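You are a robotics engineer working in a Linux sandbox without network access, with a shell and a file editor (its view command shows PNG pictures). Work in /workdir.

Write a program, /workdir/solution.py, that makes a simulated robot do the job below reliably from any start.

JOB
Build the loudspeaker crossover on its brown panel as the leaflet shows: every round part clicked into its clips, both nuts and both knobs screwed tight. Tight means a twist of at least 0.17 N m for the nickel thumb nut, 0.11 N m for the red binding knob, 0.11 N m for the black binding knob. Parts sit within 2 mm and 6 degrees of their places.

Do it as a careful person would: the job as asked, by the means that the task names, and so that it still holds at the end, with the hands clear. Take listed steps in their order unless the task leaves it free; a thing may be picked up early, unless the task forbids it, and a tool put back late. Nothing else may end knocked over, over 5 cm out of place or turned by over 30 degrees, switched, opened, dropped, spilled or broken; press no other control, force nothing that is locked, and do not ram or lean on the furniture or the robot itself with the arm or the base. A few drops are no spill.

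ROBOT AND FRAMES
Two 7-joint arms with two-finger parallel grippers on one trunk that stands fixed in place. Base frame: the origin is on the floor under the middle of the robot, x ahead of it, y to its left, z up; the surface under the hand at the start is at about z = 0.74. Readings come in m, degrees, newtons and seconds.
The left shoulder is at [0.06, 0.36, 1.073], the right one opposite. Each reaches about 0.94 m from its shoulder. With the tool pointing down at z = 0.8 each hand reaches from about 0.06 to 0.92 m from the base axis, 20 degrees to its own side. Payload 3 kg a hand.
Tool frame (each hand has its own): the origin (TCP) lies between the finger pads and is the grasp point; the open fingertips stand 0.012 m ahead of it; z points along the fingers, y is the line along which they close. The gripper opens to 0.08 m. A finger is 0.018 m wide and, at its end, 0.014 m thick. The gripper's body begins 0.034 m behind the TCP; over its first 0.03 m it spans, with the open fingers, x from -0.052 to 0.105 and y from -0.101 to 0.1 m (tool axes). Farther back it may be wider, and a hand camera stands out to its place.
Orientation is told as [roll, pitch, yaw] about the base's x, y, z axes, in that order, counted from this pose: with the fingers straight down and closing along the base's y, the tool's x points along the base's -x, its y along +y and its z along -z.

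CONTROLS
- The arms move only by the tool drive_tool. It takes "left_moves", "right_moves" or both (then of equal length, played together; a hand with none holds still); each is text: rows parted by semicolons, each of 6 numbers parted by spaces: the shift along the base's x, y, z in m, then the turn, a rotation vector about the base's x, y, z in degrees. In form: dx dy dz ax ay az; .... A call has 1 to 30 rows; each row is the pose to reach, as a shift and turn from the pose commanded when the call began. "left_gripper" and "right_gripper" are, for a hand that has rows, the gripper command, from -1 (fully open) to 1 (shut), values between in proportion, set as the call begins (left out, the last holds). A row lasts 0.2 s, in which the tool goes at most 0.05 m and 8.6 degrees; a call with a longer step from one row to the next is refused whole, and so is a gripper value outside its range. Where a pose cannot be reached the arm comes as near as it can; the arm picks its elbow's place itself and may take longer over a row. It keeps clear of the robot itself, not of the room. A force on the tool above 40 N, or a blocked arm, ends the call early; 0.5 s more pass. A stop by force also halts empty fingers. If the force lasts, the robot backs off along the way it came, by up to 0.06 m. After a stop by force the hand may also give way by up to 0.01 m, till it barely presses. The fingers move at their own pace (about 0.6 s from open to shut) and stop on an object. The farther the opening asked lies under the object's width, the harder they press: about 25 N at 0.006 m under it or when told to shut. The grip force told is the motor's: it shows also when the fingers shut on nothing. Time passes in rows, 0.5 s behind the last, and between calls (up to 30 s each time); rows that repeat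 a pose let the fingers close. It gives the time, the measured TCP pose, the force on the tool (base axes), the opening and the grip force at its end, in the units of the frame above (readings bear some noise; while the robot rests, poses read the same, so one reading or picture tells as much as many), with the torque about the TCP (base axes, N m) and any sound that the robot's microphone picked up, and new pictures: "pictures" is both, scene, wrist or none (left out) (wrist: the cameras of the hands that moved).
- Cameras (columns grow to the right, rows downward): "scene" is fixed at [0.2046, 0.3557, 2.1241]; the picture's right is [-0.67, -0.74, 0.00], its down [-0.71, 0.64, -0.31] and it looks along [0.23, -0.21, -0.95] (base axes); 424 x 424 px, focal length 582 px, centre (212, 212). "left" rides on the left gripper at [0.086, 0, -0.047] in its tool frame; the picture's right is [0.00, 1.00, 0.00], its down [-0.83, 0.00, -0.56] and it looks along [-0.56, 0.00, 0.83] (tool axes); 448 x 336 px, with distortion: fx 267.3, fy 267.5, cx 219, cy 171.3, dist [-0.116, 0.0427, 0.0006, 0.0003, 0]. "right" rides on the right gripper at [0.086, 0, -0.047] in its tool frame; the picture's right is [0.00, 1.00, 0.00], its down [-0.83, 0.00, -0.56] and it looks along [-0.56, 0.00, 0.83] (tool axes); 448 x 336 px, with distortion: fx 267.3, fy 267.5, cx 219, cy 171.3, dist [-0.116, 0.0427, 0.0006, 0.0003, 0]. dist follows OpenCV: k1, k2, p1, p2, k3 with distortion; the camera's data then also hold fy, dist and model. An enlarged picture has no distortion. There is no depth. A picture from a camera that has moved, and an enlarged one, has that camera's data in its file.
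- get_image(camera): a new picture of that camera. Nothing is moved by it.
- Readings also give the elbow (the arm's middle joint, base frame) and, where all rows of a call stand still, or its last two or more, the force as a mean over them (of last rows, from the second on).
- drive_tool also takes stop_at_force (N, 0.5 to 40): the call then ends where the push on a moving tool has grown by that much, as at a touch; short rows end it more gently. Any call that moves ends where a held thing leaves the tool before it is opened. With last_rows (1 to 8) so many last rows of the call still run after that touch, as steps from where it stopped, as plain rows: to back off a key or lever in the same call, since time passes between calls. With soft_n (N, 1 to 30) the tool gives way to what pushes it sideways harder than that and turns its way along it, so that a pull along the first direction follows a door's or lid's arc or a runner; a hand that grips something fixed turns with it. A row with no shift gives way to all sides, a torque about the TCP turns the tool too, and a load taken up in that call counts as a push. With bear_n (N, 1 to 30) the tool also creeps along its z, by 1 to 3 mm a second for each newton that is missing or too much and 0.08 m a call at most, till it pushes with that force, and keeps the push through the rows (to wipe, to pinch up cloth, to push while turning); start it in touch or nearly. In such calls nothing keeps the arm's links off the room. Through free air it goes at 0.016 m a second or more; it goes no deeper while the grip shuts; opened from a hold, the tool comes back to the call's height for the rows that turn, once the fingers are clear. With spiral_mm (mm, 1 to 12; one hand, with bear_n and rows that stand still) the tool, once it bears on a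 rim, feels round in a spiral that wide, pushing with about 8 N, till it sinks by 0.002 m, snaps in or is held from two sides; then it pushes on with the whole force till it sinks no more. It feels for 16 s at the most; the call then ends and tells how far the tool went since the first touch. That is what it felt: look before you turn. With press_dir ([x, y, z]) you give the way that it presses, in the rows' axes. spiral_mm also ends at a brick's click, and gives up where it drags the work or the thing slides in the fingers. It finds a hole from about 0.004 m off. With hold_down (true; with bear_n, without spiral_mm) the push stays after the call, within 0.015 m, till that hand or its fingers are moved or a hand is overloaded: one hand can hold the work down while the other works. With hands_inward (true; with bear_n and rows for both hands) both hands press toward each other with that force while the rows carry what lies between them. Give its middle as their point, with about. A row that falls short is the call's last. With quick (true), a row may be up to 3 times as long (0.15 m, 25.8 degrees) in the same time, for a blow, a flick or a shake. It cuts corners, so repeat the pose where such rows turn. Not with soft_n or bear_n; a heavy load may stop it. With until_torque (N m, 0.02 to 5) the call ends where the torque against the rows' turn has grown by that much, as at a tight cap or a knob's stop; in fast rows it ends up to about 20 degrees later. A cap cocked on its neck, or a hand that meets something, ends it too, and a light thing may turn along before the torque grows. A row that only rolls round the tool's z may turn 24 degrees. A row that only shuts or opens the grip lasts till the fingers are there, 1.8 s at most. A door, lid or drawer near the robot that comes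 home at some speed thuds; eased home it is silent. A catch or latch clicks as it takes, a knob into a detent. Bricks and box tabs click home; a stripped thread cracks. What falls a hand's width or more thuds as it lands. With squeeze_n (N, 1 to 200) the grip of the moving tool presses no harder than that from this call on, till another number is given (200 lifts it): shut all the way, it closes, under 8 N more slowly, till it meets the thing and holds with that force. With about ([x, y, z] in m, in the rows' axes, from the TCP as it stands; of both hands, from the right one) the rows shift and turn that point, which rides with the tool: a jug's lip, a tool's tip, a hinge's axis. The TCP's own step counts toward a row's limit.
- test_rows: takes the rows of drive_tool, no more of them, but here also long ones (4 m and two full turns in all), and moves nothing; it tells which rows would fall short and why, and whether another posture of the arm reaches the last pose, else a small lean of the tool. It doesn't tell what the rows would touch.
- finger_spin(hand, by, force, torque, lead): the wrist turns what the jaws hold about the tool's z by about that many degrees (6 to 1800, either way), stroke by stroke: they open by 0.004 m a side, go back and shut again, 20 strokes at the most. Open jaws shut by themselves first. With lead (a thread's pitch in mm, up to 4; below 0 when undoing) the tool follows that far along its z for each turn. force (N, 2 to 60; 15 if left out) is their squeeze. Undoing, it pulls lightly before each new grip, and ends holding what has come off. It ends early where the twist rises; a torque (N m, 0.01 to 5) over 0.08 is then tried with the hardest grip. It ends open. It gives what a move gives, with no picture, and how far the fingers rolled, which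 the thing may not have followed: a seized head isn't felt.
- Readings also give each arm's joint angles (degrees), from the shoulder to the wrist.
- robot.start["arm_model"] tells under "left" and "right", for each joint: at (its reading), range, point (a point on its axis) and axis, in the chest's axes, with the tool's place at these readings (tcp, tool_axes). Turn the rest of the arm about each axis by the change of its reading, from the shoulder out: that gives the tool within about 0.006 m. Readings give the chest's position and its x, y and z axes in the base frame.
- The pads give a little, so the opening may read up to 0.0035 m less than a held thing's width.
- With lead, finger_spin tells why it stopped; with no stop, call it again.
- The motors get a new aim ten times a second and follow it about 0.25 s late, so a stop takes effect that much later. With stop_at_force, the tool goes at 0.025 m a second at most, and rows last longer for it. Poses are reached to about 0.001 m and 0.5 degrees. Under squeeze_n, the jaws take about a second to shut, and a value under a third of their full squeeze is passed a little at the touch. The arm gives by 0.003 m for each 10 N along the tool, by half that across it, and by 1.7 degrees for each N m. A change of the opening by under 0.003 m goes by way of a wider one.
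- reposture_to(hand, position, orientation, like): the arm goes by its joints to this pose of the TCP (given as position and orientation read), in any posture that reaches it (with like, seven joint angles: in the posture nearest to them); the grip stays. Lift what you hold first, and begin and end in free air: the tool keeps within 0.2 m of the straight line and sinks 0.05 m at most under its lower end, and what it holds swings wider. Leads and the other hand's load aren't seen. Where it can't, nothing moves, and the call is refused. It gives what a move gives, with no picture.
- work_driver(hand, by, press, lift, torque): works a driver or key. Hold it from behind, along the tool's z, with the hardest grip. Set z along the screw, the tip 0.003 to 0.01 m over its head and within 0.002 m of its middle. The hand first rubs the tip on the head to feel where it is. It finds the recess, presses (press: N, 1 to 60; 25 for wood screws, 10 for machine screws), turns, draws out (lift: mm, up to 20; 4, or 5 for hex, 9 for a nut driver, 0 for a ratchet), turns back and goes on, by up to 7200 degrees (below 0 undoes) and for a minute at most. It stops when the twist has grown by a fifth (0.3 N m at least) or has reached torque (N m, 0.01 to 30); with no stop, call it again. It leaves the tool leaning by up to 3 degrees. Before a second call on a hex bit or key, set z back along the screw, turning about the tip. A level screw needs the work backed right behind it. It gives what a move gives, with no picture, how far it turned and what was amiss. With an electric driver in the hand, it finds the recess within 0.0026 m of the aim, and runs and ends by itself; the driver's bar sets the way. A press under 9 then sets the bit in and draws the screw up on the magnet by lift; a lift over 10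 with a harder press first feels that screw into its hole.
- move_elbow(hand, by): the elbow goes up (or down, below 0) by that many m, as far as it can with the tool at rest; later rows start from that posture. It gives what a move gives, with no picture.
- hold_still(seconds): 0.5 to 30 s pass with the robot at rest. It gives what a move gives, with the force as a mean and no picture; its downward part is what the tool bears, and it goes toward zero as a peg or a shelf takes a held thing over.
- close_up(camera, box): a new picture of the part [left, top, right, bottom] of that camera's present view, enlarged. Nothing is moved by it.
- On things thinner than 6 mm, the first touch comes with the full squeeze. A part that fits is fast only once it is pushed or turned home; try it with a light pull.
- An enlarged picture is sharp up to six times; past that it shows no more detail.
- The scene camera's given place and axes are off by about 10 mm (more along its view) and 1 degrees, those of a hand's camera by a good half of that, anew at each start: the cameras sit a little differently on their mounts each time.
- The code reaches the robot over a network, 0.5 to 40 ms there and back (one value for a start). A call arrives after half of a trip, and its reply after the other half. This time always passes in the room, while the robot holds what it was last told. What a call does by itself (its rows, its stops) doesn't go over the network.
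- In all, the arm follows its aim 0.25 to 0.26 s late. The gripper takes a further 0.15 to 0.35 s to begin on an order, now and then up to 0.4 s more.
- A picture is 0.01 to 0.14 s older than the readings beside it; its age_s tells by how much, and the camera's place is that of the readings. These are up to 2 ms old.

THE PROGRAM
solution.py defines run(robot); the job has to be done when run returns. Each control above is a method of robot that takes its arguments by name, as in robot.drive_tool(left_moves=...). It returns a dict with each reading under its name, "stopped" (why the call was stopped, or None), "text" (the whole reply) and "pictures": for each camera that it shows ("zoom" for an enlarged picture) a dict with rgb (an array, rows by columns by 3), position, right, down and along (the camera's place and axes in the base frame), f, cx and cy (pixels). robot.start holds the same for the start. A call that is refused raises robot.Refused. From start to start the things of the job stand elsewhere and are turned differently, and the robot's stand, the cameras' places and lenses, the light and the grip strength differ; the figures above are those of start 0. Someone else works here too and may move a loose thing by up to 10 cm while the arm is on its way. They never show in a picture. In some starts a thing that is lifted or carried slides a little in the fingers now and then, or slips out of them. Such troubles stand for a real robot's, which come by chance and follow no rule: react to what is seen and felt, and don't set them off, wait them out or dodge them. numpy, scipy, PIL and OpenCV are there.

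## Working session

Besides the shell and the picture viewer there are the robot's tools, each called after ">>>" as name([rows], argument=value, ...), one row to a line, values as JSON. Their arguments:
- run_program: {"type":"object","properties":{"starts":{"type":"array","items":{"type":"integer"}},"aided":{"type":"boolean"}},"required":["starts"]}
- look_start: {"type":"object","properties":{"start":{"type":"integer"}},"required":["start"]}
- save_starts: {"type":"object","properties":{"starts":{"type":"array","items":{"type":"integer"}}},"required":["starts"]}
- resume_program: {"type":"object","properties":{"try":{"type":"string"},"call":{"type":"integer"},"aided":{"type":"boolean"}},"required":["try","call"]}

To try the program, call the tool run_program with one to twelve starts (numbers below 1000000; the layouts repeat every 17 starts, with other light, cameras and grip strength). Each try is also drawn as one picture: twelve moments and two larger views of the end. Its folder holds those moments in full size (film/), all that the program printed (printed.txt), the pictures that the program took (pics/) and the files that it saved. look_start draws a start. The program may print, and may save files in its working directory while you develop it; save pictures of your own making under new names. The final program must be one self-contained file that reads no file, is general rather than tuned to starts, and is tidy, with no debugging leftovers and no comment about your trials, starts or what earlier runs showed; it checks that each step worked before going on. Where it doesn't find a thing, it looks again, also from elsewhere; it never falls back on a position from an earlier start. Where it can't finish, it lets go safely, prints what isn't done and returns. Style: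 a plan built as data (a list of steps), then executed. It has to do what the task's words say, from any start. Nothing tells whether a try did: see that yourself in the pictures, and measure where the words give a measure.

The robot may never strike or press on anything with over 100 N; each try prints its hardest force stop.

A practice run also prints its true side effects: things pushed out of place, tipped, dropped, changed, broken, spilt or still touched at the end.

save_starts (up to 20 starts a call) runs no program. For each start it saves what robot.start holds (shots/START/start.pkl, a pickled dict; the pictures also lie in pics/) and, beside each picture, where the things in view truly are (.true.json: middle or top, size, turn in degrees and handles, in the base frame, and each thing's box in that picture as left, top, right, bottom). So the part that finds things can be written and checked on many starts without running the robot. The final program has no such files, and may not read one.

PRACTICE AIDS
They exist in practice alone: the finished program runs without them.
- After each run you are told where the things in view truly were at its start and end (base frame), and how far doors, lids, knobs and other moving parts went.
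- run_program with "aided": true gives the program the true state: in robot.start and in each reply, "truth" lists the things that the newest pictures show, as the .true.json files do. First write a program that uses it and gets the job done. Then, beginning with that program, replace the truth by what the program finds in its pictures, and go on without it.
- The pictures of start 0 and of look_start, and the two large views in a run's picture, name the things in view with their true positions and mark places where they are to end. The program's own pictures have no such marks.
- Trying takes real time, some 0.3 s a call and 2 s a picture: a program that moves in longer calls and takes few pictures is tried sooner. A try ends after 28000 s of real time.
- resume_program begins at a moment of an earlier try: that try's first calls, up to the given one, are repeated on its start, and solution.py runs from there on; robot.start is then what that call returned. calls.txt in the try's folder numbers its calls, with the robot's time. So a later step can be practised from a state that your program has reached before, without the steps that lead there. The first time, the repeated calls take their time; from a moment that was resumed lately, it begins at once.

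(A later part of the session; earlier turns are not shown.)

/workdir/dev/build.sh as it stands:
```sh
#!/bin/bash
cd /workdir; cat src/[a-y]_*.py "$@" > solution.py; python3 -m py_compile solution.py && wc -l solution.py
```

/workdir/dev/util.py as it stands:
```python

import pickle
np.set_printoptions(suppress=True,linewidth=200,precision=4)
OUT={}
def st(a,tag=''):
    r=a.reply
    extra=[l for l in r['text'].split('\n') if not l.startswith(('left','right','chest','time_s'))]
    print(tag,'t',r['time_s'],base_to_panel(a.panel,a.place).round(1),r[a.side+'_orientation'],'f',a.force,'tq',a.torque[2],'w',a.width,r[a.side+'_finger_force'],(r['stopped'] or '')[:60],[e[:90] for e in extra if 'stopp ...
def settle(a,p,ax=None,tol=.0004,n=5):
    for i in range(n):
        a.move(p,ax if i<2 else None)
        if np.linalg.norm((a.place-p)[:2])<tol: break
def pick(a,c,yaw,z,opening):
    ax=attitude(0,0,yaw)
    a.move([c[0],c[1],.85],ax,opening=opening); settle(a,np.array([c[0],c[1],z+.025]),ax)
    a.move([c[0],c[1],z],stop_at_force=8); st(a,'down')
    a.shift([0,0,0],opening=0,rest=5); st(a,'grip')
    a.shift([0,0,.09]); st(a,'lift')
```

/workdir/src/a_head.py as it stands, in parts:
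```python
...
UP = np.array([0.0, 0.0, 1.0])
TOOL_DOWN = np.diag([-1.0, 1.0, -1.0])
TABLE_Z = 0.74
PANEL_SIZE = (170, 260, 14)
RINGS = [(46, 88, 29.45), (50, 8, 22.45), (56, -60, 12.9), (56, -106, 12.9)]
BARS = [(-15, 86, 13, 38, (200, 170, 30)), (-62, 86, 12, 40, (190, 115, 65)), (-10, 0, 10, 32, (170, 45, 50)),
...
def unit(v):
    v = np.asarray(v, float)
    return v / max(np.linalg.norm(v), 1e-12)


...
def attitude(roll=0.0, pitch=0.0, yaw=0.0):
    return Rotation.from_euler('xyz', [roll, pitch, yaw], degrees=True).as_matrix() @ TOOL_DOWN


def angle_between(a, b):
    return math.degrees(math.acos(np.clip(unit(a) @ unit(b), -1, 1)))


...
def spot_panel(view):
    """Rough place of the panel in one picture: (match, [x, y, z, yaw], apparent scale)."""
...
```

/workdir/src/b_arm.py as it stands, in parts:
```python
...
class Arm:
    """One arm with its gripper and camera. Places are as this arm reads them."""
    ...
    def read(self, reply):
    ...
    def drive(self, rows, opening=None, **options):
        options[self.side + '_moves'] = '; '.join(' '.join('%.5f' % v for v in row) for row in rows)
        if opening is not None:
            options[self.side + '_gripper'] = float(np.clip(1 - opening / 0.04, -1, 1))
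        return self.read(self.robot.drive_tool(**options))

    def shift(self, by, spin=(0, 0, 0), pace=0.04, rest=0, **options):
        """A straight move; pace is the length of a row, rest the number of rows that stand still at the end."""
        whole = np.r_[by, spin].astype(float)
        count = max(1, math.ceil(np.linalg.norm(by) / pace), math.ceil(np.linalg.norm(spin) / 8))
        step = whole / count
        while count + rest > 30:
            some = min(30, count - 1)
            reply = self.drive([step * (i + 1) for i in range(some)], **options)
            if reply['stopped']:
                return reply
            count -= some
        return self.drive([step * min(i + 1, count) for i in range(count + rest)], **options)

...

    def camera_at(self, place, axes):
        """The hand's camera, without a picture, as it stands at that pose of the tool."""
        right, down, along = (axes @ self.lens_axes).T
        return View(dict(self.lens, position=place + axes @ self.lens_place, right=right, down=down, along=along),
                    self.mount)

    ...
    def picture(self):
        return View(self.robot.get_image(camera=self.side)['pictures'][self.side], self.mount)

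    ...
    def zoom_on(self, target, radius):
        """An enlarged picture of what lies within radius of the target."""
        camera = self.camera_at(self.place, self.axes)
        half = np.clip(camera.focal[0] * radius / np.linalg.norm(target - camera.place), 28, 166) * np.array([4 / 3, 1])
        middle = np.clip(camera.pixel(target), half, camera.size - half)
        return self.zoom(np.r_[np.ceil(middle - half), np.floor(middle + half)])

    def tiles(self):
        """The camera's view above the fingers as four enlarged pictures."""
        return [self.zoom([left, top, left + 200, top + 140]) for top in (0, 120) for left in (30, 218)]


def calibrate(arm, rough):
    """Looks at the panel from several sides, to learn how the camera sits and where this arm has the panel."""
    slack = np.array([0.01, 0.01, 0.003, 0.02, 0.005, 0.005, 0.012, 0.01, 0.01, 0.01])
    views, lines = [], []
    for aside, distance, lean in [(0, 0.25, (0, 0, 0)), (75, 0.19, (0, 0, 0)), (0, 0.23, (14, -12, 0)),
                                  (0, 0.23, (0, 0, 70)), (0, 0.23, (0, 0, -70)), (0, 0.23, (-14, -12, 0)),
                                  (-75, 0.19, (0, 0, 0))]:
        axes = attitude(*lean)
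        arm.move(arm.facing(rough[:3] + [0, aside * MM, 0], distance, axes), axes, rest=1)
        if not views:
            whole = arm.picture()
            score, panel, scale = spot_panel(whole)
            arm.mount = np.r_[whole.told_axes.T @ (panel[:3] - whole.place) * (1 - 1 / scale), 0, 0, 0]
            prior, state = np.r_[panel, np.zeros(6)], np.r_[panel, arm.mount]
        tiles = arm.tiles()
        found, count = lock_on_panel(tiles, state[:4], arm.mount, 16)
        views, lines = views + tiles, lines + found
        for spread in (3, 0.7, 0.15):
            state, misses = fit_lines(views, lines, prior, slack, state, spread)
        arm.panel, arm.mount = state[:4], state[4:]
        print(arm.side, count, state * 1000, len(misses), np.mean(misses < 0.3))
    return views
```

```bash
cd /workdir
python3 - <<'EOF'
s=open('src/b_arm.py').read()
a=s.index('    def shift('); b=s.index('    def camera_at')
s=s[:a]+'''    def shift(self, by, pace=0.04, rest=0, **options):
        """A straight move; pace is the length of a row, rest the number of rows that stand still at the end."""
        count = min(30 - rest, max(1, math.ceil(np.linalg.norm(by) / pace)))
        return self.drive([np.r_[by, 0, 0, 0] * min(1, (i + 1) / count) for i in range(count + rest)], **options)

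    def bearing(self, place):
        """The yaw at which the wrist's last joint reads zero with the tool at that place."""
        return math.degrees(math.atan2(place[1] - SHOULDER[1] * self.outward, place[0] - SHOULDER[0]))

    def wrist_turn(self, place, axes):
        """About what the wrist's last joint reads at that pose."""
        return wrap(self.outward * (lean_and_yaw(axes)[1] - self.bearing(place)) + 45) - 45

    def move(self, place, axes=None, rest=0, brisk=False, **options):
        """A move through free air that turns the wrist the way round which its range allows."""
        axes = self.axes if axes is None else axes
        lean, yaw = lean_and_yaw(self.axes)
        near = self.bearing(self.place) + self.outward * self.joints[6]
        start = np.r_[self.place, lean, near + wrap(yaw - near)]
        end = np.r_[place, lean_and_yaw(axes)[0], self.bearing(place) + self.outward * self.wrist_turn(place, axes)]
        way = end - start
        length, angle = (0.07, 18) if brisk else (0.045, 8)
        count = max(1, math.ceil(np.linalg.norm(way[:3]) / length), math.ceil(np.linalg.norm(way[3:]) / angle))
        poses = [start + way * i / count for i in range(count + 1)]
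        batch = 9 if brisk and abs(way[6]) > 160 else 20
        for first in range(0, count, batch):
            base = poses[first]
            rows = [np.r_[pose[:3] - base[:3], Rotation.from_matrix(
                leaning(pose[3:6], pose[6]) @ leaning(base[3:6], base[6]).T).as_rotvec(degrees=True)]
                for pose in poses[first + 1:first + batch + 1]]
            last = first + batch >= count
            reply = self.drive(rows + rows[-1:] * (rest if last else 0), **options, **({'quick': True} if brisk else {}))
            if reply['stopped']:
                break
        return reply

'''+s[b:]
s=s.replace("axes), axes, rest=1)","axes), axes, rest=1, brisk=True)")
open('src/b_arm.py','w').write(s)
s=open('src/a_head.py').read()
s=s.replace("TABLE_Z = 0.74\n","TABLE_Z = 0.74\nSHOULDER = np.array([0.06, 0.36, 1.073])\n")
s=s.replace('''def angle_between''','''def leaning(lean, yaw):
    """Tool axes from a yaw about the vertical and then a lean (a level rotation vector), in degrees."""
    return Rotation.from_rotvec(lean, degrees=True).as_matrix() @ attitude(yaw=yaw)


def lean_and_yaw(axes):
    lean = unit(np.cross(-UP, axes[:, 2])) * angle_between(-UP, axes[:, 2])
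    level = Rotation.from_rotvec(-lean, degrees=True).as_matrix() @ axes
    return lean, math.degrees(math.atan2(-level[0, 1], level[1, 1]))


def wrap(degrees):
    return (degrees + 180) % 360 - 180


def angle_between''')
open('src/a_head.py','w').write(s)
EOF
cat > dev/x4.py <<'EOF'
class Spy:
    def __init__(s,robot): s.r=robot; s.start=robot.start; s.Refused=robot.Refused; s.log=[]; s.tag=None; s.truth={}; s.note(robot.start)
    def note(s,r):
        for t in r.get('truth') or []: s.truth[(t['name'],tuple(np.round(t['centre'],2)))]=t
    def __getattr__(s,n):
        def f(**k):
            r=getattr(s.r,n)(**k); s.note(r)
            if n in('get_image','close_up'):
                p=dict(list(r['pictures'].values())[0]); p['rgb']=cv2.imencode('.png',p['rgb'])[1]; s.log.append((s.tag,k['camera'],p))
            elif r.get('stopped'): print('STOP',s.tag,r['stopped'])
            return r
        return f
import time
def run(robot):
    t0=time.time()
    robot=Spy(robot); robot.tag='start'
    L,R=Arm(robot,'left'),Arm(robot,'right')
    park=lambda a: a.move([.33,a.outward*.5,1.02],attitude(),brisk=True)
    park(R); L.move([.42,.08,1.05],attitude(),brisk=True,rest=1); robot.tag='find'
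    s,rough,sc=spot_panel(L.picture())
    cal={}; done=set()
    for a in (L,R):
        robot.tag='cal'; calibrate(a,rough); cal[a.side]=(a.panel,a.mount); P=a.panel
        for i,(dx,dy) in enumerate([(-.22,.11),(-.22,.33),(.04,.33),(.04,.11)]):
            robot.tag='survey%d'%i
            a.move([P[0]+dx,P[1]+a.outward*dy,.96],attitude(),brisk=True,rest=1); a.picture(); a.tiles()
        for k,t in sorted(robot.truth.items(),key=lambda kt:math.atan2(kt[0][1][0]-P[0],a.outward*(kt[0][1][1]-P[1])))[::-1]:
            c=np.array(t['centre'])
            if k in done or 'panel' in k[0] or (a is L and c[1]<max(0.0,P[1]-.05)) or c[1]>.6: continue
            done.add(k); robot.tag=('part',k)
            rod=t['size'][0]>t['size'][1]+.01
            ax=attitude(0,-10 if c[0]>.7 else 0,(t['yaw']+90)%180-90 if rod and c[0]<P[0]+.1 else 0)
            for h in (.11,.06):
                a.move(c-h*ax[:,2],ax,brisk=True,rest=1); a.zoom_on(c,.045)
            a.shift([0,0,.04])
        park(a)
    pickle.dump(dict(log=robot.log,truth=robot.truth,cal=cal),open('data.pkl','wb'))
    print('real',time.time()-t0)
EOF
sed -i "s/^        print(arm.side, count, state.*/    print(arm.side, count, np.round(state * 1000, 1), len(misses), round(np.mean(misses < 0.3), 2))/" src/b_arm.py
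dev/build.sh dev/util.py dev/x4.py
```

```text
447 solution.py
```

>>> run_program(starts=[0,1,2], aided=true)

```text
start 0: the program ran to its end; ended at 110 s after 212 calls; force stops 0; side effects: none; picture: runs/009_start0/film.png
truly, at the start (base frame, m): large air coil middle [0.677, -0.163, 0.765], turned -90.0 degrees; clamp disc middle [0.607, -0.163, 0.762], turned -90.0 degrees; small air coil middle [0.43, -0.216, 0.75], turned 150.0 degrees; clamp disc middle [0.607, -0.251, 0.762], turned -90.0 degrees; red post collar middle [0.511, -0.241, 0.756], turned 110.0 degrees; black post collar middle [0.795, -0.261, 0.744], turned 165.0 degrees; green power resistor middle [0.575, 0.411, 0.747], turned 48.0 degrees; blue film capacitor middle [0.752, 0.387, 0.748], turned -126.0 degrees; white speaker fuse middle [0.546, 0.295, 0.759], turned 112.0 degrees; yellow film capacitor middle [0.433, 0.229, 0.753], turned -109.0 degrees; red tweeter capacitor middle [0.742, 0.25, 0.75], turned 49.0 degrees; green power resistor middle [0.625, 0.398, 0.747], turned 60.0 degrees; iron-cored coil middle [0.71, 0.151, 0.752], turned 62.0 degrees; nickel thumb nut middle [0.69, 0.032, 0.747], turned 47.0 degrees; nickel thumb nut middle [0.472, -0.302, 0.747], turned 122.0 degrees; red binding knob middle [0.717, -0.301, 0.749], turned 82.0 degrees
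truly, at the end (base frame, m): large air coil middle [0.677, -0.163, 0.765], turned -90.0 degrees; clamp disc middle [0.607, -0.163, 0.762], turned -90.0 degrees; small air coil middle [0.43, -0.216, 0.75], turned 150.0 degrees; clamp disc middle [0.607, -0.251, 0.762], turned -90.0 degrees; red post collar middle [0.511, -0.241, 0.756], turned 110.0 degrees; black post collar middle [0.795, -0.261, 0.744], turned 165.0 degrees; green power resistor middle [0.575, 0.411, 0.747], turned 48.0 degrees; blue film capacitor middle [0.752, 0.387, 0.748], turned -126.0 degrees; white speaker fuse middle [0.546, 0.295, 0.759], turned 112.0 degrees; yellow film capacitor middle [0.433, 0.229, 0.753], turned -109.0 degrees; red tweeter capacitor middle [0.742, 0.25, 0.75], turned 49.0 degrees; green power resistor middle [0.625, 0.398, 0.747], turned 60.0 degrees; iron-cored coil middle [0.71, 0.151, 0.752], turned 62.0 degrees; nickel thumb nut middle [0.69, 0.032, 0.747], turned 47.0 degrees; nickel thumb nut middle [0.472, -0.302, 0.747], turned 122.0 degrees; red binding knob middle [0.717, -0.301, 0.749], turned 82.0 degrees
left 270 [558.6  39.3 754.2  -1.2   0.8   0.5  -4.1  -5.4  -2.8  -8. ] 2342 0.92
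right 284 [560.   41.5 753.7   0.1  -0.   -3.5  -1.5  -2.2   3.6   4.8] 2292 0.89
real 180.33641147613525

start 1: the program ran to its end; ended at 112 s after 207 calls; force stops 0; side effects: none; picture: runs/009_start1/film.png
truly, at the start (base frame, m): large air coil middle [0.673, -0.197, 0.765], turned -151.0 degrees; clamp disc middle [0.607, -0.113, 0.762], turned -90.0 degrees; small air coil middle [0.743, -0.105, 0.75], turned 13.0 degrees; clamp disc middle [0.607, -0.201, 0.762], turned -90.0 degrees; red post collar middle [0.359, -0.087, 0.744], turned 0.0 degrees; black post collar middle [0.381, 0.139, 0.744], turned 170.0 degrees; green power resistor middle [0.41, 0.321, 0.747], turned 7.0 degrees; blue film capacitor middle [0.699, 0.127, 0.748], turned 30.0 degrees; white speaker fuse middle [0.725, 0.192, 0.747], turned -36.0 degrees; yellow film capacitor middle [0.593, 0.449, 0.753], turned 93.0 degrees; red tweeter capacitor middle [0.737, 0.319, 0.756], turned 169.0 degrees; green power resistor middle [0.663, 0.274, 0.759], turned -90.0 degrees; iron-cored coil middle [0.728, 0.387, 0.752], turned 91.0 degrees; nickel thumb nut middle [0.522, -0.264, 0.747], turned -165.0 degrees; nickel thumb nut middle [0.465, -0.237, 0.75], turned -35.0 degrees; red binding knob middle [0.746, -0.015, 0.749], turned -60.0 degrees
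truly, at the end (base frame, m): large air coil middle [0.673, -0.197, 0.765], turned -151.0 degrees; clamp disc middle [0.607, -0.113, 0.762], turned -90.0 degrees; small air coil middle [0.743, -0.105, 0.75], turned 13.0 degrees; clamp disc middle [0.607, -0.201, 0.762], turned -90.0 degrees; red post collar middle [0.359, -0.087, 0.744], turned 0.0 degrees; black post collar middle [0.381, 0.139, 0.744], turned 170.0 degrees; green power resistor middle [0.41, 0.321, 0.747], turned 7.0 degrees; blue film capacitor middle [0.699, 0.127, 0.748], turned 30.0 degrees; white speaker fuse middle [0.725, 0.192, 0.747], turned -36.0 degrees; yellow film capacitor middle [0.593, 0.449, 0.753], turned 93.0 degrees; red tweeter capacitor middle [0.737, 0.319, 0.756], turned 169.0 degrees; green power resistor middle [0.663, 0.274, 0.759], turned -90.0 degrees; iron-cored coil middle [0.728, 0.387, 0.752], turned 91.0 degrees; nickel thumb nut middle [0.522, -0.264, 0.747], turned -165.0 degrees; nickel thumb nut middle [0.465, -0.237, 0.75], turned -35.0 degrees; red binding knob middle [0.746, -0.015, 0.749], turned -60.0 degrees
left 227 [559.7  89.5 754.4   0.1   8.1   0.5   0.7  -5.7   7.1   1.2] 2337 0.77
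right 168 [560.3  91.1 754.3   0.5   2.2  -0.4  -7.8   2.2  -0.4  -4.2] 2199 0.85
real 185.3255422115326

start 2: the program ran to its end; ended at 115 s after 222 calls; force stops 0; side effects: none; picture: runs/009_start2/film.png
truly, at the start (base frame, m): large air coil middle [0.69, -0.191, 0.765], turned -90.0 degrees; clamp disc middle [0.62, -0.191, 0.762], turned -90.0 degrees; small air coil middle [0.737, -0.075, 0.75], turned -125.0 degrees; clamp disc middle [0.621, -0.279, 0.762], turned -90.0 degrees; red post collar middle [0.572, -0.265, 0.756], turned -169.0 degrees; black post collar middle [0.385, 0.082, 0.744], turned 24.0 degrees; green power resistor middle [0.484, 0.295, 0.759], turned 143.0 degrees; blue film capacitor middle [0.724, 0.181, 0.748], turned -105.0 degrees; white speaker fuse middle [0.663, 0.411, 0.747], turned 40.0 degrees; yellow film capacitor middle [0.433, 0.211, 0.753], turned 117.0 degrees; red tweeter capacitor middle [0.593, 0.399, 0.75], turned -76.0 degrees; green power resistor middle [0.448, 0.398, 0.747], turned -78.0 degrees; iron-cored coil middle [0.733, 0.063, 0.752], turned -143.0 degrees; nickel thumb nut middle [0.445, -0.113, 0.747], turned -88.0 degrees; nickel thumb nut middle [0.694, -0.249, 0.759], turned -98.0 degrees; red binding knob middle [0.748, -0.319, 0.749], turned 78.0 degrees
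truly, at the end (base frame, m): large air coil middle [0.69, -0.191, 0.765], turned -90.0 degrees; clamp disc middle [0.62, -0.191, 0.762], turned -90.0 degrees; small air coil middle [0.737, -0.075, 0.75], turned -125.0 degrees; clamp disc middle [0.621, -0.279, 0.762], turned -90.0 degrees; red post collar middle [0.572, -0.265, 0.756], turned -169.0 degrees; black post collar middle [0.385, 0.082, 0.744], turned 24.0 degrees; green power resistor middle [0.484, 0.295, 0.759], turned 143.0 degrees; blue film capacitor middle [0.724, 0.181, 0.748], turned -105.0 degrees; white speaker fuse middle [0.663, 0.411, 0.747], turned 40.0 degrees; yellow film capacitor middle [0.433, 0.211, 0.753], turned 117.0 degrees; red tweeter capacitor middle [0.593, 0.399, 0.75], turned -76.0 degrees; green power resistor middle [0.448, 0.398, 0.747], turned -78.0 degrees; iron-cored coil middle [0.708, -0.02, 0.752], turned -102.0 degrees; nickel thumb nut middle [0.445, -0.113, 0.747], turned -88.0 degrees; nickel thumb nut middle [0.694, -0.249, 0.759], turned -98.0 degrees; red binding knob middle [0.748, -0.319, 0.749], turned 78.0 degrees
left 242 [560.7  39.6 754.2  -1.2  -2.2  -1.7   6.6  -6.   -5.7  -4.9] 2328 0.94
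right 252 [558.5  40.1 754.5  -0.9   7.    0.2  10.4 -10.3   0.7   3.7] 2294 0.95
real 191.89104104042053
```

```bash
cd /workdir; ls -l --time-style=full-iso runs/*/data.pkl
```

```text
-rw-r--r-- 1 agent agent 23005833 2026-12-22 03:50:41.034672763 +0000 runs/009_start0/data.pkl
-rw-r--r-- 1 agent agent 22539545 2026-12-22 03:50:46.034672946 +0000 runs/009_start1/data.pkl
-rw-r--r-- 1 agent agent 25106022 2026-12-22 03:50:52.590673186 +0000 runs/009_start2/data.pkl
```

```bash
cd /workdir && ls -la . src dev runs && cat dev/build.sh
```

```text
.:
total 68
drwxr-xr-x 10 agent agent  4096 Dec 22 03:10 .
drwxr-xr-x 22 root  root   4096 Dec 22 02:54 ..
drwxr-xr-x  2 agent agent  4096 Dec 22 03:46 __pycache__
drwxr-xr-x  2 agent agent  4096 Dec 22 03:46 dev
drwxr-xr-x  2 agent agent  4096 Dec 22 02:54 pics
drwxr-xr-x 13 agent agent  4096 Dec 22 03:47 runs
drwxr-xr-x 19 agent agent  4096 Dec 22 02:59 shots
-rw-r--r--  1 agent agent 22046 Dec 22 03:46 solution.py
drwxr-xr-x  2 agent agent  4096 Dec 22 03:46 src
drwxr-xr-x  3 agent agent  4096 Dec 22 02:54 start0
drwxr-xr-x  2 agent agent  4096 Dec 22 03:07 v

dev:
total 60
drwxr-xr-x  2 agent agent 4096 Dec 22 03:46 .
drwxr-xr-x 10 agent agent 4096 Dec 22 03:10 ..
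-rw-r--r--  1 agent agent 2239 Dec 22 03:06 ba.py
-rw-r--r--  1 agent agent 1793 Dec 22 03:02 base.py
-rwxr-xr-x  1 agent agent  119 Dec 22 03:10 build.sh
-rw-r--r--  1 agent agent  232 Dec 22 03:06 cal3.npy
-rw-r--r--  1 agent agent 3603 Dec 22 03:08 fitpanel.py
-rw-r--r--  1 agent agent 1650 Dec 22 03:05 geo.py
-rw-r--r--  1 agent agent  648 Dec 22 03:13 sheet.py
-rw-r--r--  1 agent agent  349 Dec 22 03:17 show.py
-rw-r--r--  1 agent agent  896 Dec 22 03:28 util.py
-rw-r--r--  1 agent agent 1768 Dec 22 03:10 x1.py
-rw-r--r--  1 agent agent 3074 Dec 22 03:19 x2.py
-rw-r--r--  1 agent agent 1355 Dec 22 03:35 x3.py
-rw-r--r--  1 agent agent 2048 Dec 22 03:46 x4.py

runs:
total 52
drwxr-xr-x 13 agent agent 4096 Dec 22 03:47 .
drwxr-xr-x 10 agent agent 4096 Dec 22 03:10 ..
drwxr-xr-x  4 agent agent 4096 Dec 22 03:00 002_start3
drwxr-xr-x  4 agent agent 4096 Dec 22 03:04 003_start3
drwxr-xr-x  4 agent agent 4096 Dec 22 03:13 004_start12
drwxr-xr-x  4 agent agent 4096 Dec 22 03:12 004_start2
drwxr-xr-x  4 agent agent 4096 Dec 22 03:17 005_start3
drwxr-xr-x  4 agent agent 4096 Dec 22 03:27 006_start3
drwxr-xr-x  4 agent agent 4096 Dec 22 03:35 007_start3
drwxr-xr-x  4 agent agent 4096 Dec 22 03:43 008_start3
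drwxr-xr-x  4 agent agent 4096 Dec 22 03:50 009_start0
drwxr-xr-x  4 agent agent 4096 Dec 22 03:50 009_start1
drwxr-xr-x  4 agent agent 4096 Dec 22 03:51 009_start2

src:
total 32
drwxr-xr-x  2 agent agent  4096 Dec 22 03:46 .
drwxr-xr-x 10 agent agent  4096 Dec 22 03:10 ..
-rw-r--r--  1 agent agent 12582 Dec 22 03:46 a_head.py
-rw-r--r--  1 agent agent  6520 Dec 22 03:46 b_arm.py
#!/bin/bash
cd /workdir; cat src/[a-y]_*.py "$@" > solution.py; python3 -m py_compile solution.py && wc -l solution.py
```

```bash
cd /workdir && cat src/a_head.py src/b_arm.py
```

```text
import math
from dataclasses import dataclass, field

import cv2
import numpy as np
from scipy.ndimage import gaussian_filter, map_coordinates
from scipy.spatial.transform import Rotation

MM = 0.001
UP = np.array([0.0, 0.0, 1.0])
TOOL_DOWN = np.diag([-1.0, 1.0, -1.0])
TABLE_Z = 0.74
SHOULDER = np.array([0.06, 0.36, 1.073])
PANEL_SIZE = (170, 260, 14)
RINGS = [(46, 88, 29.45), (50, 8, 22.45), (56, -60, 12.9), (56, -106, 12.9)]
BARS = [(-15, 86, 13, 38, (200, 170, 30)), (-62, 86, 12, 40, (190, 115, 65)), (-10, 0, 10, 32, (170, 45, 50)),
        (-58, 0, 8, 28, (45, 80, 180)), (10, -86, 7, 34, (50, 110, 65)), (-27, -86, 7, 34, (50, 110, 65)),
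        (-64, -86, 7, 28, (200, 200, 195))]


class Trouble(Exception):
    """A step did not work."""


def unit(v):
    v = np.asarray(v, float)
    return v / max(np.linalg.norm(v), 1e-12)


def turn(axis, degrees):
    return Rotation.from_rotvec(unit(axis) * degrees, degrees=True).as_matrix()


def attitude(roll=0.0, pitch=0.0, yaw=0.0):
    return Rotation.from_euler('xyz', [roll, pitch, yaw], degrees=True).as_matrix() @ TOOL_DOWN


def leaning(lean, yaw):
    """Tool axes from a yaw about the vertical and then a lean (a level rotation vector), in degrees."""
    return Rotation.from_rotvec(lean, degrees=True).as_matrix() @ attitude(yaw=yaw)


def lean_and_yaw(axes):
    lean = unit(np.cross(-UP, axes[:, 2])) * angle_between(-UP, axes[:, 2])
    level = Rotation.from_rotvec(-lean, degrees=True).as_matrix() @ axes
    return lean, math.degrees(math.atan2(-level[0, 1], level[1, 1]))


def wrap(degrees):
    return (degrees + 180) % 360 - 180


def angle_between(a, b):
    return math.degrees(math.acos(np.clip(unit(a) @ unit(b), -1, 1)))


def robust_fit(misses, state, prior, slack, spread, rounds=8):
    """Least squares that heeds little the misses far over spread, and stays within about slack of the prior."""
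    for _ in range(rounds):
        now = misses(state)
        slopes = np.stack([(misses(state + 0.01 * nudge) - now) * 100 for nudge in np.diag(slack)], -1)
        weight = 1 / (spread ** 2 + now ** 2)
        step = np.linalg.solve(slopes.T @ (slopes * weight[:, None]) + np.eye(len(state)),
                               -slopes.T @ (weight * now) - (state - prior) / slack)
        state = state + step * slack
        if np.abs(step).max() < 1e-3:
            break
    return state


class View:
    """A picture with its camera; mount is the shift and turn of the camera from its told place."""

    def __init__(self, picture, mount=np.zeros(6)):
        self.rgb = picture['rgb']
        u, _, vt = np.linalg.svd(np.c_[picture['right'], picture['down'], picture['along']])
        self.told_axes, self.told_place = u @ vt, np.array(picture['position'], float)
        self.focal = np.array([picture['f'], picture.get('fy', picture['f'])])
        self.centre = np.array([picture['cx'], picture['cy']]) - 0.5
        self.dist = np.array(picture.get('dist', np.zeros(5)), float)
        self.size = np.array(self.rgb.shape[1::-1])
        self.remount(mount)

    def remount(self, mount):
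        self.axes = self.told_axes @ Rotation.from_rotvec(mount[3:]).as_matrix()
        self.place = self.told_place + self.told_axes @ mount[:3]
        return self

    def pixel(self, points):
        q = (np.asarray(points) - self.place) @ self.axes
        depth = np.maximum(q[..., 2], 1e-4)
        x, y = q[..., 0] / depth, q[..., 1] / depth
        if self.dist.any():
            k1, k2, p1, p2, k3 = self.dist
            r2 = np.minimum(x * x + y * y, 2.0)
            gain = 1 + r2 * (k1 + r2 * (k2 + r2 * k3))
            x, y = (x * gain + 2 * p1 * x * y + p2 * (r2 + 2 * x * x),
                    y * gain + p1 * (r2 + 2 * y * y) + 2 * p2 * x * y)
        return np.stack([x, y], -1) * self.focal + self.centre

    def sight(self, pixels):
        """Lines of sight in the camera's own axes."""
        flat = (np.asarray(pixels, float).reshape(-1, 2) - self.centre) / self.focal
        if self.dist.any() and len(flat):
            flat = cv2.undistortPointsIter(flat[:, None], np.eye(3), self.dist, None, None, (3, 30, 1e-10))[:, 0]
        return np.c_[flat, np.ones(len(flat))]

    def on_plane(self, sight, z):
        rays = sight @ self.axes.T
        return self.place + rays * ((z - self.place[2]) / rays[:, 2])[:, None]

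    def shows(self, pixels, margin=2):
        return ((pixels >= margin) & (pixels <= self.size - 1 - margin)).all(-1)

    def top_view(self, corner, shape, step, z):
        """The plane at height z as a map: rows run along x and columns along y from the corner."""
        x, y = np.meshgrid(corner[0] + step * np.arange(shape[0]), corner[1] + step * np.arange(shape[1]),
                           indexing='ij')
        pixels = self.pixel(np.stack([x, y, np.full_like(x, z)], -1)).astype(np.float32)
        image = cv2.remap(self.rgb, pixels[..., 0], pixels[..., 1], cv2.INTER_LINEAR)
        return image, self.shows(pixels)


def log_colour(rgb):
    """Brightness and two colour differences, on which a colour cast acts as a plain offset."""
    r, g, b = np.moveaxis(np.log(np.asarray(rgb, np.float32) + 8), -1, 0)
    return np.stack([(r + g + b) / 3, r - g, b - g], -1)


# ---------------------------------------------------------------- the panel

def panel_to_base(panel, points):
    """Points [ahead, left, up] in mm from the middle of the panel's face; panel is [x, y, z, yaw]."""
    return panel[:3] + (np.asarray(points, float) * MM) @ turn(UP, math.degrees(panel[3])).T


def base_to_panel(panel, points):
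    return (np.asarray(points) - panel[:3]) @ turn(UP, math.degrees(panel[3])) / MM


def printed_lines():
    """Points on the white outlines of the panel's print, and their normals."""
    points, normals = [], []
    for a, b, radius in RINGS:
        for t in np.linspace(0, 2 * np.pi, int(2 * radius), endpoint=False):
            points.append([a + radius * math.cos(t), b + radius * math.sin(t), 0])
            normals.append([math.cos(t), math.sin(t), 0])
    for a, b, width, length, _ in BARS[:-1]:
        for side in (-1, 1):
            for t in np.linspace(2 - length / 2, length / 2 - 2, 10):
                points.append([a + side * (width / 2 - 0.13), b + t, 0])
                normals.append([side, 0, 0])
            for t in np.linspace(1.5 - width / 2, width / 2 - 1.5, 4):
                points.append([a + t, b + side * (length / 2 - 0.1), 0])
                normals.append([0, side, 0])
    return np.array(points), np.array(normals, float)


LINE_POINTS, LINE_NORMALS = printed_lines()


def panel_sketch():
    """The panel from above at 1 mm a pixel, with some of the table round it."""
    sketch = np.full((321, 321, 3), (80, 115, 145), np.uint8)

    def box(a, b, width, length, colour):
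        cv2.rectangle(sketch, (round(160 + b - length / 2), round(160 + a - width / 2)),
                      (round(160 + b + length / 2), round(160 + a + width / 2)), colour, -1)

    box(0, 0, *PANEL_SIZE[:2], (92, 64, 55))
    for a, b, width, length, colour in BARS:
        box(a, b, width, length, colour)
        for side in (-1, 1):
            box(a, b + side * (length / 2 + 6), 2.2 * width, 8, (125, 128, 138))
    for (a, b, radius), colour in zip(RINGS[2:], [(170, 45, 50), (42, 45, 52)]):
        cv2.circle(sketch, (160 + b, 160 + a), round(radius), colour, -1)
    return sketch


def spot_panel(view):
    """Rough place of the panel in one picture: (match, [x, y, z, yaw], apparent scale)."""
    z = TABLE_Z + PANEL_SIZE[2] * MM
    sketch = cv2.GaussianBlur(panel_sketch(), (0, 0), 1)

    def best_match(corner, shape, step, yaws, scales):
        image, seen = view.top_view(corner, shape, step, z)
        image[~seen] = (80, 115, 145)
        image = cv2.GaussianBlur(log_colour(image) * np.float32([0.4, 1, 1]), (0, 0), 1)
        best = (-1.0,)
        for yaw in yaws:
            c, s = abs(math.cos(math.radians(yaw))), abs(math.sin(math.radians(yaw)))
            half = np.ceil(np.array([135 * c + 90 * s, 90 * c + 135 * s]) * MM / step).astype(int)
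            for scale in scales:
                warp = cv2.getRotationMatrix2D((160, 160), yaw, scale * MM / step)
                warp[:, 2] += half - 160
                model = cv2.warpAffine(sketch, warp, tuple(2 * half + 1), borderMode=cv2.BORDER_REPLICATE)
                model = cv2.GaussianBlur(log_colour(model) * np.float32([0.4, 1, 1]), (0, 0), 1)
                _, score, _, at = cv2.minMaxLoc(cv2.matchTemplate(image, model, cv2.TM_CCOEFF_NORMED))
                if score > best[0]:
                    best = (score, np.add(corner, (at + half)[::-1] * step), yaw, scale)
        return best

    _, middle, yaw, _ = best_match((0.15, -0.7), (220, 350), 4 * MM, np.arange(-180, 180, 5.0), [1.0])
    score, middle, yaw, scale = best_match(middle - 0.19, (254, 254), 1.5 * MM, yaw + np.arange(-4, 4.1, 1),
                                           np.arange(0.88, 1.13, 0.02))
    return score, np.r_[middle, z, math.radians(yaw)], scale


def find_lines(view, panel, reach):
    """Which points of the printed outlines the view shows within reach (mm), and their lines of sight."""
    light = gaussian_filter(view.rgb.min(2).astype(np.float32), 0.7)
    offsets = np.arange(-reach - 1, reach + 1, 0.1)
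    pixels = view.pixel(panel_to_base(panel, LINE_POINTS[:, None] + offsets[:, None] * LINE_NORMALS[:, None]))
    profile = map_coordinates(light, [pixels[..., 1], pixels[..., 0]], order=3)
    inner = profile[:, 8:-8]
    ridge = np.minimum(inner - profile[:, :-16], inner - profile[:, 16:])
    rows, peak = np.arange(len(ridge)), ridge.argmax(1)
    good = view.shows(pixels).all(1) & (ridge[rows, peak] > 10) & (peak > 1) & (peak < ridge.shape[1] - 2)
    crest = 2 * inner - profile[:, 5:-11] - profile[:, 11:-5]
    near = np.abs(np.arange(ridge.shape[1]) - peak[:, None]) <= 3
    peak = np.where(near, crest, -1e9).argmax(1).clip(1, ridge.shape[1] - 2)
    a, b, c = (crest[rows, peak + k] for k in (-1, 0, 1))
    offset = offsets[peak + 8] + 0.1 * np.clip(0.5 * (a - c) / (a - 2 * b + c - 1e-9), -1, 1)
    found = view.pixel(panel_to_base(panel, LINE_POINTS + offset[:, None] * LINE_NORMALS))
    return np.flatnonzero(good), view.sight(found[good])


def line_misses(view, panel, lines):
    which, sight = lines
    points = base_to_panel(panel, view.on_plane(sight, panel[2]))
    return ((points - LINE_POINTS[which]) * LINE_NORMALS[which]).sum(1)


def line_shift(views, panel, reach):
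    """The shift of the panel, up to reach (mm), that best lays its outlines on those in the views."""
    step, half = 0.5 * MM, 200 + 2 * reach
    ridges = np.zeros((2 * half + 1, 2 * (half + 100) + 1), np.float32)
    corner = panel[:2] - np.array([half, half + 100]) * step
    if abs(math.sin(panel[3])) > 0.1:
        ridges = np.zeros((2 * half + 241,) * 2, np.float32)
        corner = panel[:2] - (half + 120) * step
    for view in views:
        image, seen = view.top_view(corner, ridges.shape, step, panel[2])
        thin = cv2.morphologyEx(image.min(2), cv2.MORPH_TOPHAT, np.ones((4, 4), np.uint8))
        ridges = np.maximum(ridges, np.minimum(thin, 30) * seen)
    ridges = cv2.GaussianBlur(ridges, (0, 0), 1.5) - cv2.GaussianBlur(ridges, (0, 0), 6)
    at = np.rint((panel_to_base(panel, LINE_POINTS)[:, :2] - corner) / step).astype(int)
    score = sum(ridges[a - 2 * reach:a + 2 * reach + 1, b - 2 * reach:b + 2 * reach + 1] for a, b in at)
    return np.r_[(np.array(np.unravel_index(score.argmax(), score.shape)) - 2 * reach) * step, 0, 0]


def fit_lines(views, lines, prior, slack, state, spread):
    """Fits [panel, mount] to outlines that were found; returns it with the misses in mm."""
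    def misses(x):
        return np.concatenate([line_misses(view.remount(x[4:]), x[:4], found) for view, found in zip(views, lines)])

    state = robust_fit(misses, state, prior, slack, spread)
    return state, np.abs(misses(state))


def lock_on_panel(views, panel, mount, reach):
    """Finds the print in views from one place; returns the outlines found, and the panel's place as they show it."""
    prior = np.r_[panel + line_shift(views, panel, reach), mount]
    slack = np.r_[0.01, 0.01, 0.005, 0.02, 1e-7 * np.ones(3), 0.01, 0.01, 1e-7]
    state = prior
    for width in (3, 1.5, 1):
        lines = [find_lines(view.remount(state[4:]), state[:4], width) for view in views]
        state, misses = fit_lines(views, lines, prior, slack, state, 0.2 * width)
    for view in views:
        view.remount(mount)
    return lines, int((misses < 0.3).sum())


# ---------------------------------------------------------------- the arms

class Arm:
    """One arm with its gripper and camera. Places are as this arm reads them."""

    def __init__(self, robot, side):
        self.robot, self.side = robot, side
        self.outward = 1 if side == 'left' else -1
        self.mount = np.zeros(6)
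        self.panel = None
        self.read(robot.start)
        self.lens = robot.get_image(camera=side)['pictures'][side]
        view = View(self.lens)
        self.lens_place = self.axes.T @ (view.place - self.place)
        self.lens_axes = self.axes.T @ view.axes

    def read(self, reply):
        self.reply = reply
        self.place = np.array(reply[self.side + '_position'], float)
        self.axes = attitude(*reply[self.side + '_orientation'])
        self.force = np.array(reply[self.side + '_wrist_force'], float)
        self.torque = np.array(reply[self.side + '_torque'], float)
        self.width = reply[self.side + '_grip_width']
        self.joints = np.array(reply[self.side + '_joint angles'], float)
        return reply

    def drive(self, rows, opening=None, **options):
        options[self.side + '_moves'] = '; '.join(' '.join('%.5f' % v for v in row) for row in rows)
        if opening is not None:
            options[self.side + '_gripper'] = float(np.clip(1 - opening / 0.04, -1, 1))
        return self.read(self.robot.drive_tool(**options))

    def shift(self, by, pace=0.04, rest=0, **options):
        """A straight move; pace is the length of a row, rest the number of rows that stand still at the end."""
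        count = min(30 - rest, max(1, math.ceil(np.linalg.norm(by) / pace)))
        return self.drive([np.r_[by, 0, 0, 0] * min(1, (i + 1) / count) for i in range(count + rest)], **options)

    def bearing(self, place):
        """The yaw at which the wrist's last joint reads zero with the tool at that place."""
        return math.degrees(math.atan2(place[1] - SHOULDER[1] * self.outward, place[0] - SHOULDER[0]))

    def wrist_turn(self, place, axes):
        """About what the wrist's last joint reads at that pose."""
        return wrap(self.outward * (lean_and_yaw(axes)[1] - self.bearing(place)) + 45) - 45

    def move(self, place, axes=None, rest=0, brisk=False, **options):
        """A move through free air that turns the wrist the way round which its range allows."""
        axes = self.axes if axes is None else axes
        lean, yaw = lean_and_yaw(self.axes)
        near = self.bearing(self.place) + self.outward * self.joints[6]
        start = np.r_[self.place, lean, near + wrap(yaw - near)]
        end = np.r_[place, lean_and_yaw(axes)[0], self.bearing(place) + self.outward * self.wrist_turn(place, axes)]
        way = end - start
        length, angle = (0.07, 18) if brisk else (0.045, 8)
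        count = max(1, math.ceil(np.linalg.norm(way[:3]) / length), math.ceil(np.linalg.norm(way[3:]) / angle))
        poses = [start + way * i / count for i in range(count + 1)]
        batch = 9 if brisk and abs(way[6]) > 160 else 20
        for first in range(0, count, batch):
            base = poses[first]
            rows = [np.r_[pose[:3] - base[:3], Rotation.from_matrix(
                leaning(pose[3:6], pose[6]) @ leaning(base[3:6], base[6]).T).as_rotvec(degrees=True)]
                for pose in poses[first + 1:first + batch + 1]]
            last = first + batch >= count
            reply = self.drive(rows + rows[-1:] * (rest if last else 0), **options, **({'quick': True} if brisk else {}))
            if reply['stopped']:
                break
        return reply

    def camera_at(self, place, axes):
        """The hand's camera, without a picture, as it stands at that pose of the tool."""
        right, down, along = (axes @ self.lens_axes).T
        return View(dict(self.lens, position=place + axes @ self.lens_place, right=right, down=down, along=along),
                    self.mount)

    def facing(self, target, distance, axes, low=-0.1):
        """Where the tool goes for its camera to see the target from that distance; low shifts it in the picture."""
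        return np.asarray(target) - distance * (axes @ self.lens_axes @ unit([0, low, 1])) - axes @ self.lens_place

    def picture(self):
        return View(self.robot.get_image(camera=self.side)['pictures'][self.side], self.mount)

    def zoom(self, box):
        return View(self.robot.close_up(camera=self.side, box=[int(v) for v in box])['pictures']['zoom'], self.mount)

    def zoom_on(self, target, radius):
        """An enlarged picture of what lies within radius of the target."""
        camera = self.camera_at(self.place, self.axes)
        half = np.clip(camera.focal[0] * radius / np.linalg.norm(target - camera.place), 28, 166) * np.array([4 / 3, 1])
        middle = np.clip(camera.pixel(target), half, camera.size - half)
        return self.zoom(np.r_[np.ceil(middle - half), np.floor(middle + half)])

    def tiles(self):
        """The camera's view above the fingers as four enlarged pictures."""
        return [self.zoom([left, top, left + 200, top + 140]) for top in (0, 120) for left in (30, 218)]


def calibrate(arm, rough):
    """Looks at the panel from several sides, to learn how the camera sits and where this arm has the panel."""
    slack = np.array([0.01, 0.01, 0.003, 0.02, 0.005, 0.005, 0.012, 0.01, 0.01, 0.01])
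    views, lines = [], []
    for aside, distance, lean in [(0, 0.25, (0, 0, 0)), (75, 0.19, (0, 0, 0)), (0, 0.23, (14, -12, 0)),
                                  (0, 0.23, (0, 0, 70)), (0, 0.23, (0, 0, -70)), (0, 0.23, (-14, -12, 0)),
                                  (-75, 0.19, (0, 0, 0))]:
        axes = attitude(*lean)
        arm.move(arm.facing(rough[:3] + [0, aside * MM, 0], distance, axes), axes, rest=1, brisk=True)
        if not views:
            whole = arm.picture()
            score, panel, scale = spot_panel(whole)
            arm.mount = np.r_[whole.told_axes.T @ (panel[:3] - whole.place) * (1 - 1 / scale), 0, 0, 0]
            prior, state = np.r_[panel, np.zeros(6)], np.r_[panel, arm.mount]
        tiles = arm.tiles()
        found, count = lock_on_panel(tiles, state[:4], arm.mount, 16)
        views, lines = views + tiles, lines + found
        for spread in (3, 0.7, 0.15):
            state, misses = fit_lines(views, lines, prior, slack, state, spread)
        arm.panel, arm.mount = state[:4], state[4:]
    print(arm.side, count, np.round(state * 1000, 1), len(misses), round(np.mean(misses < 0.3), 2))
    return views
```

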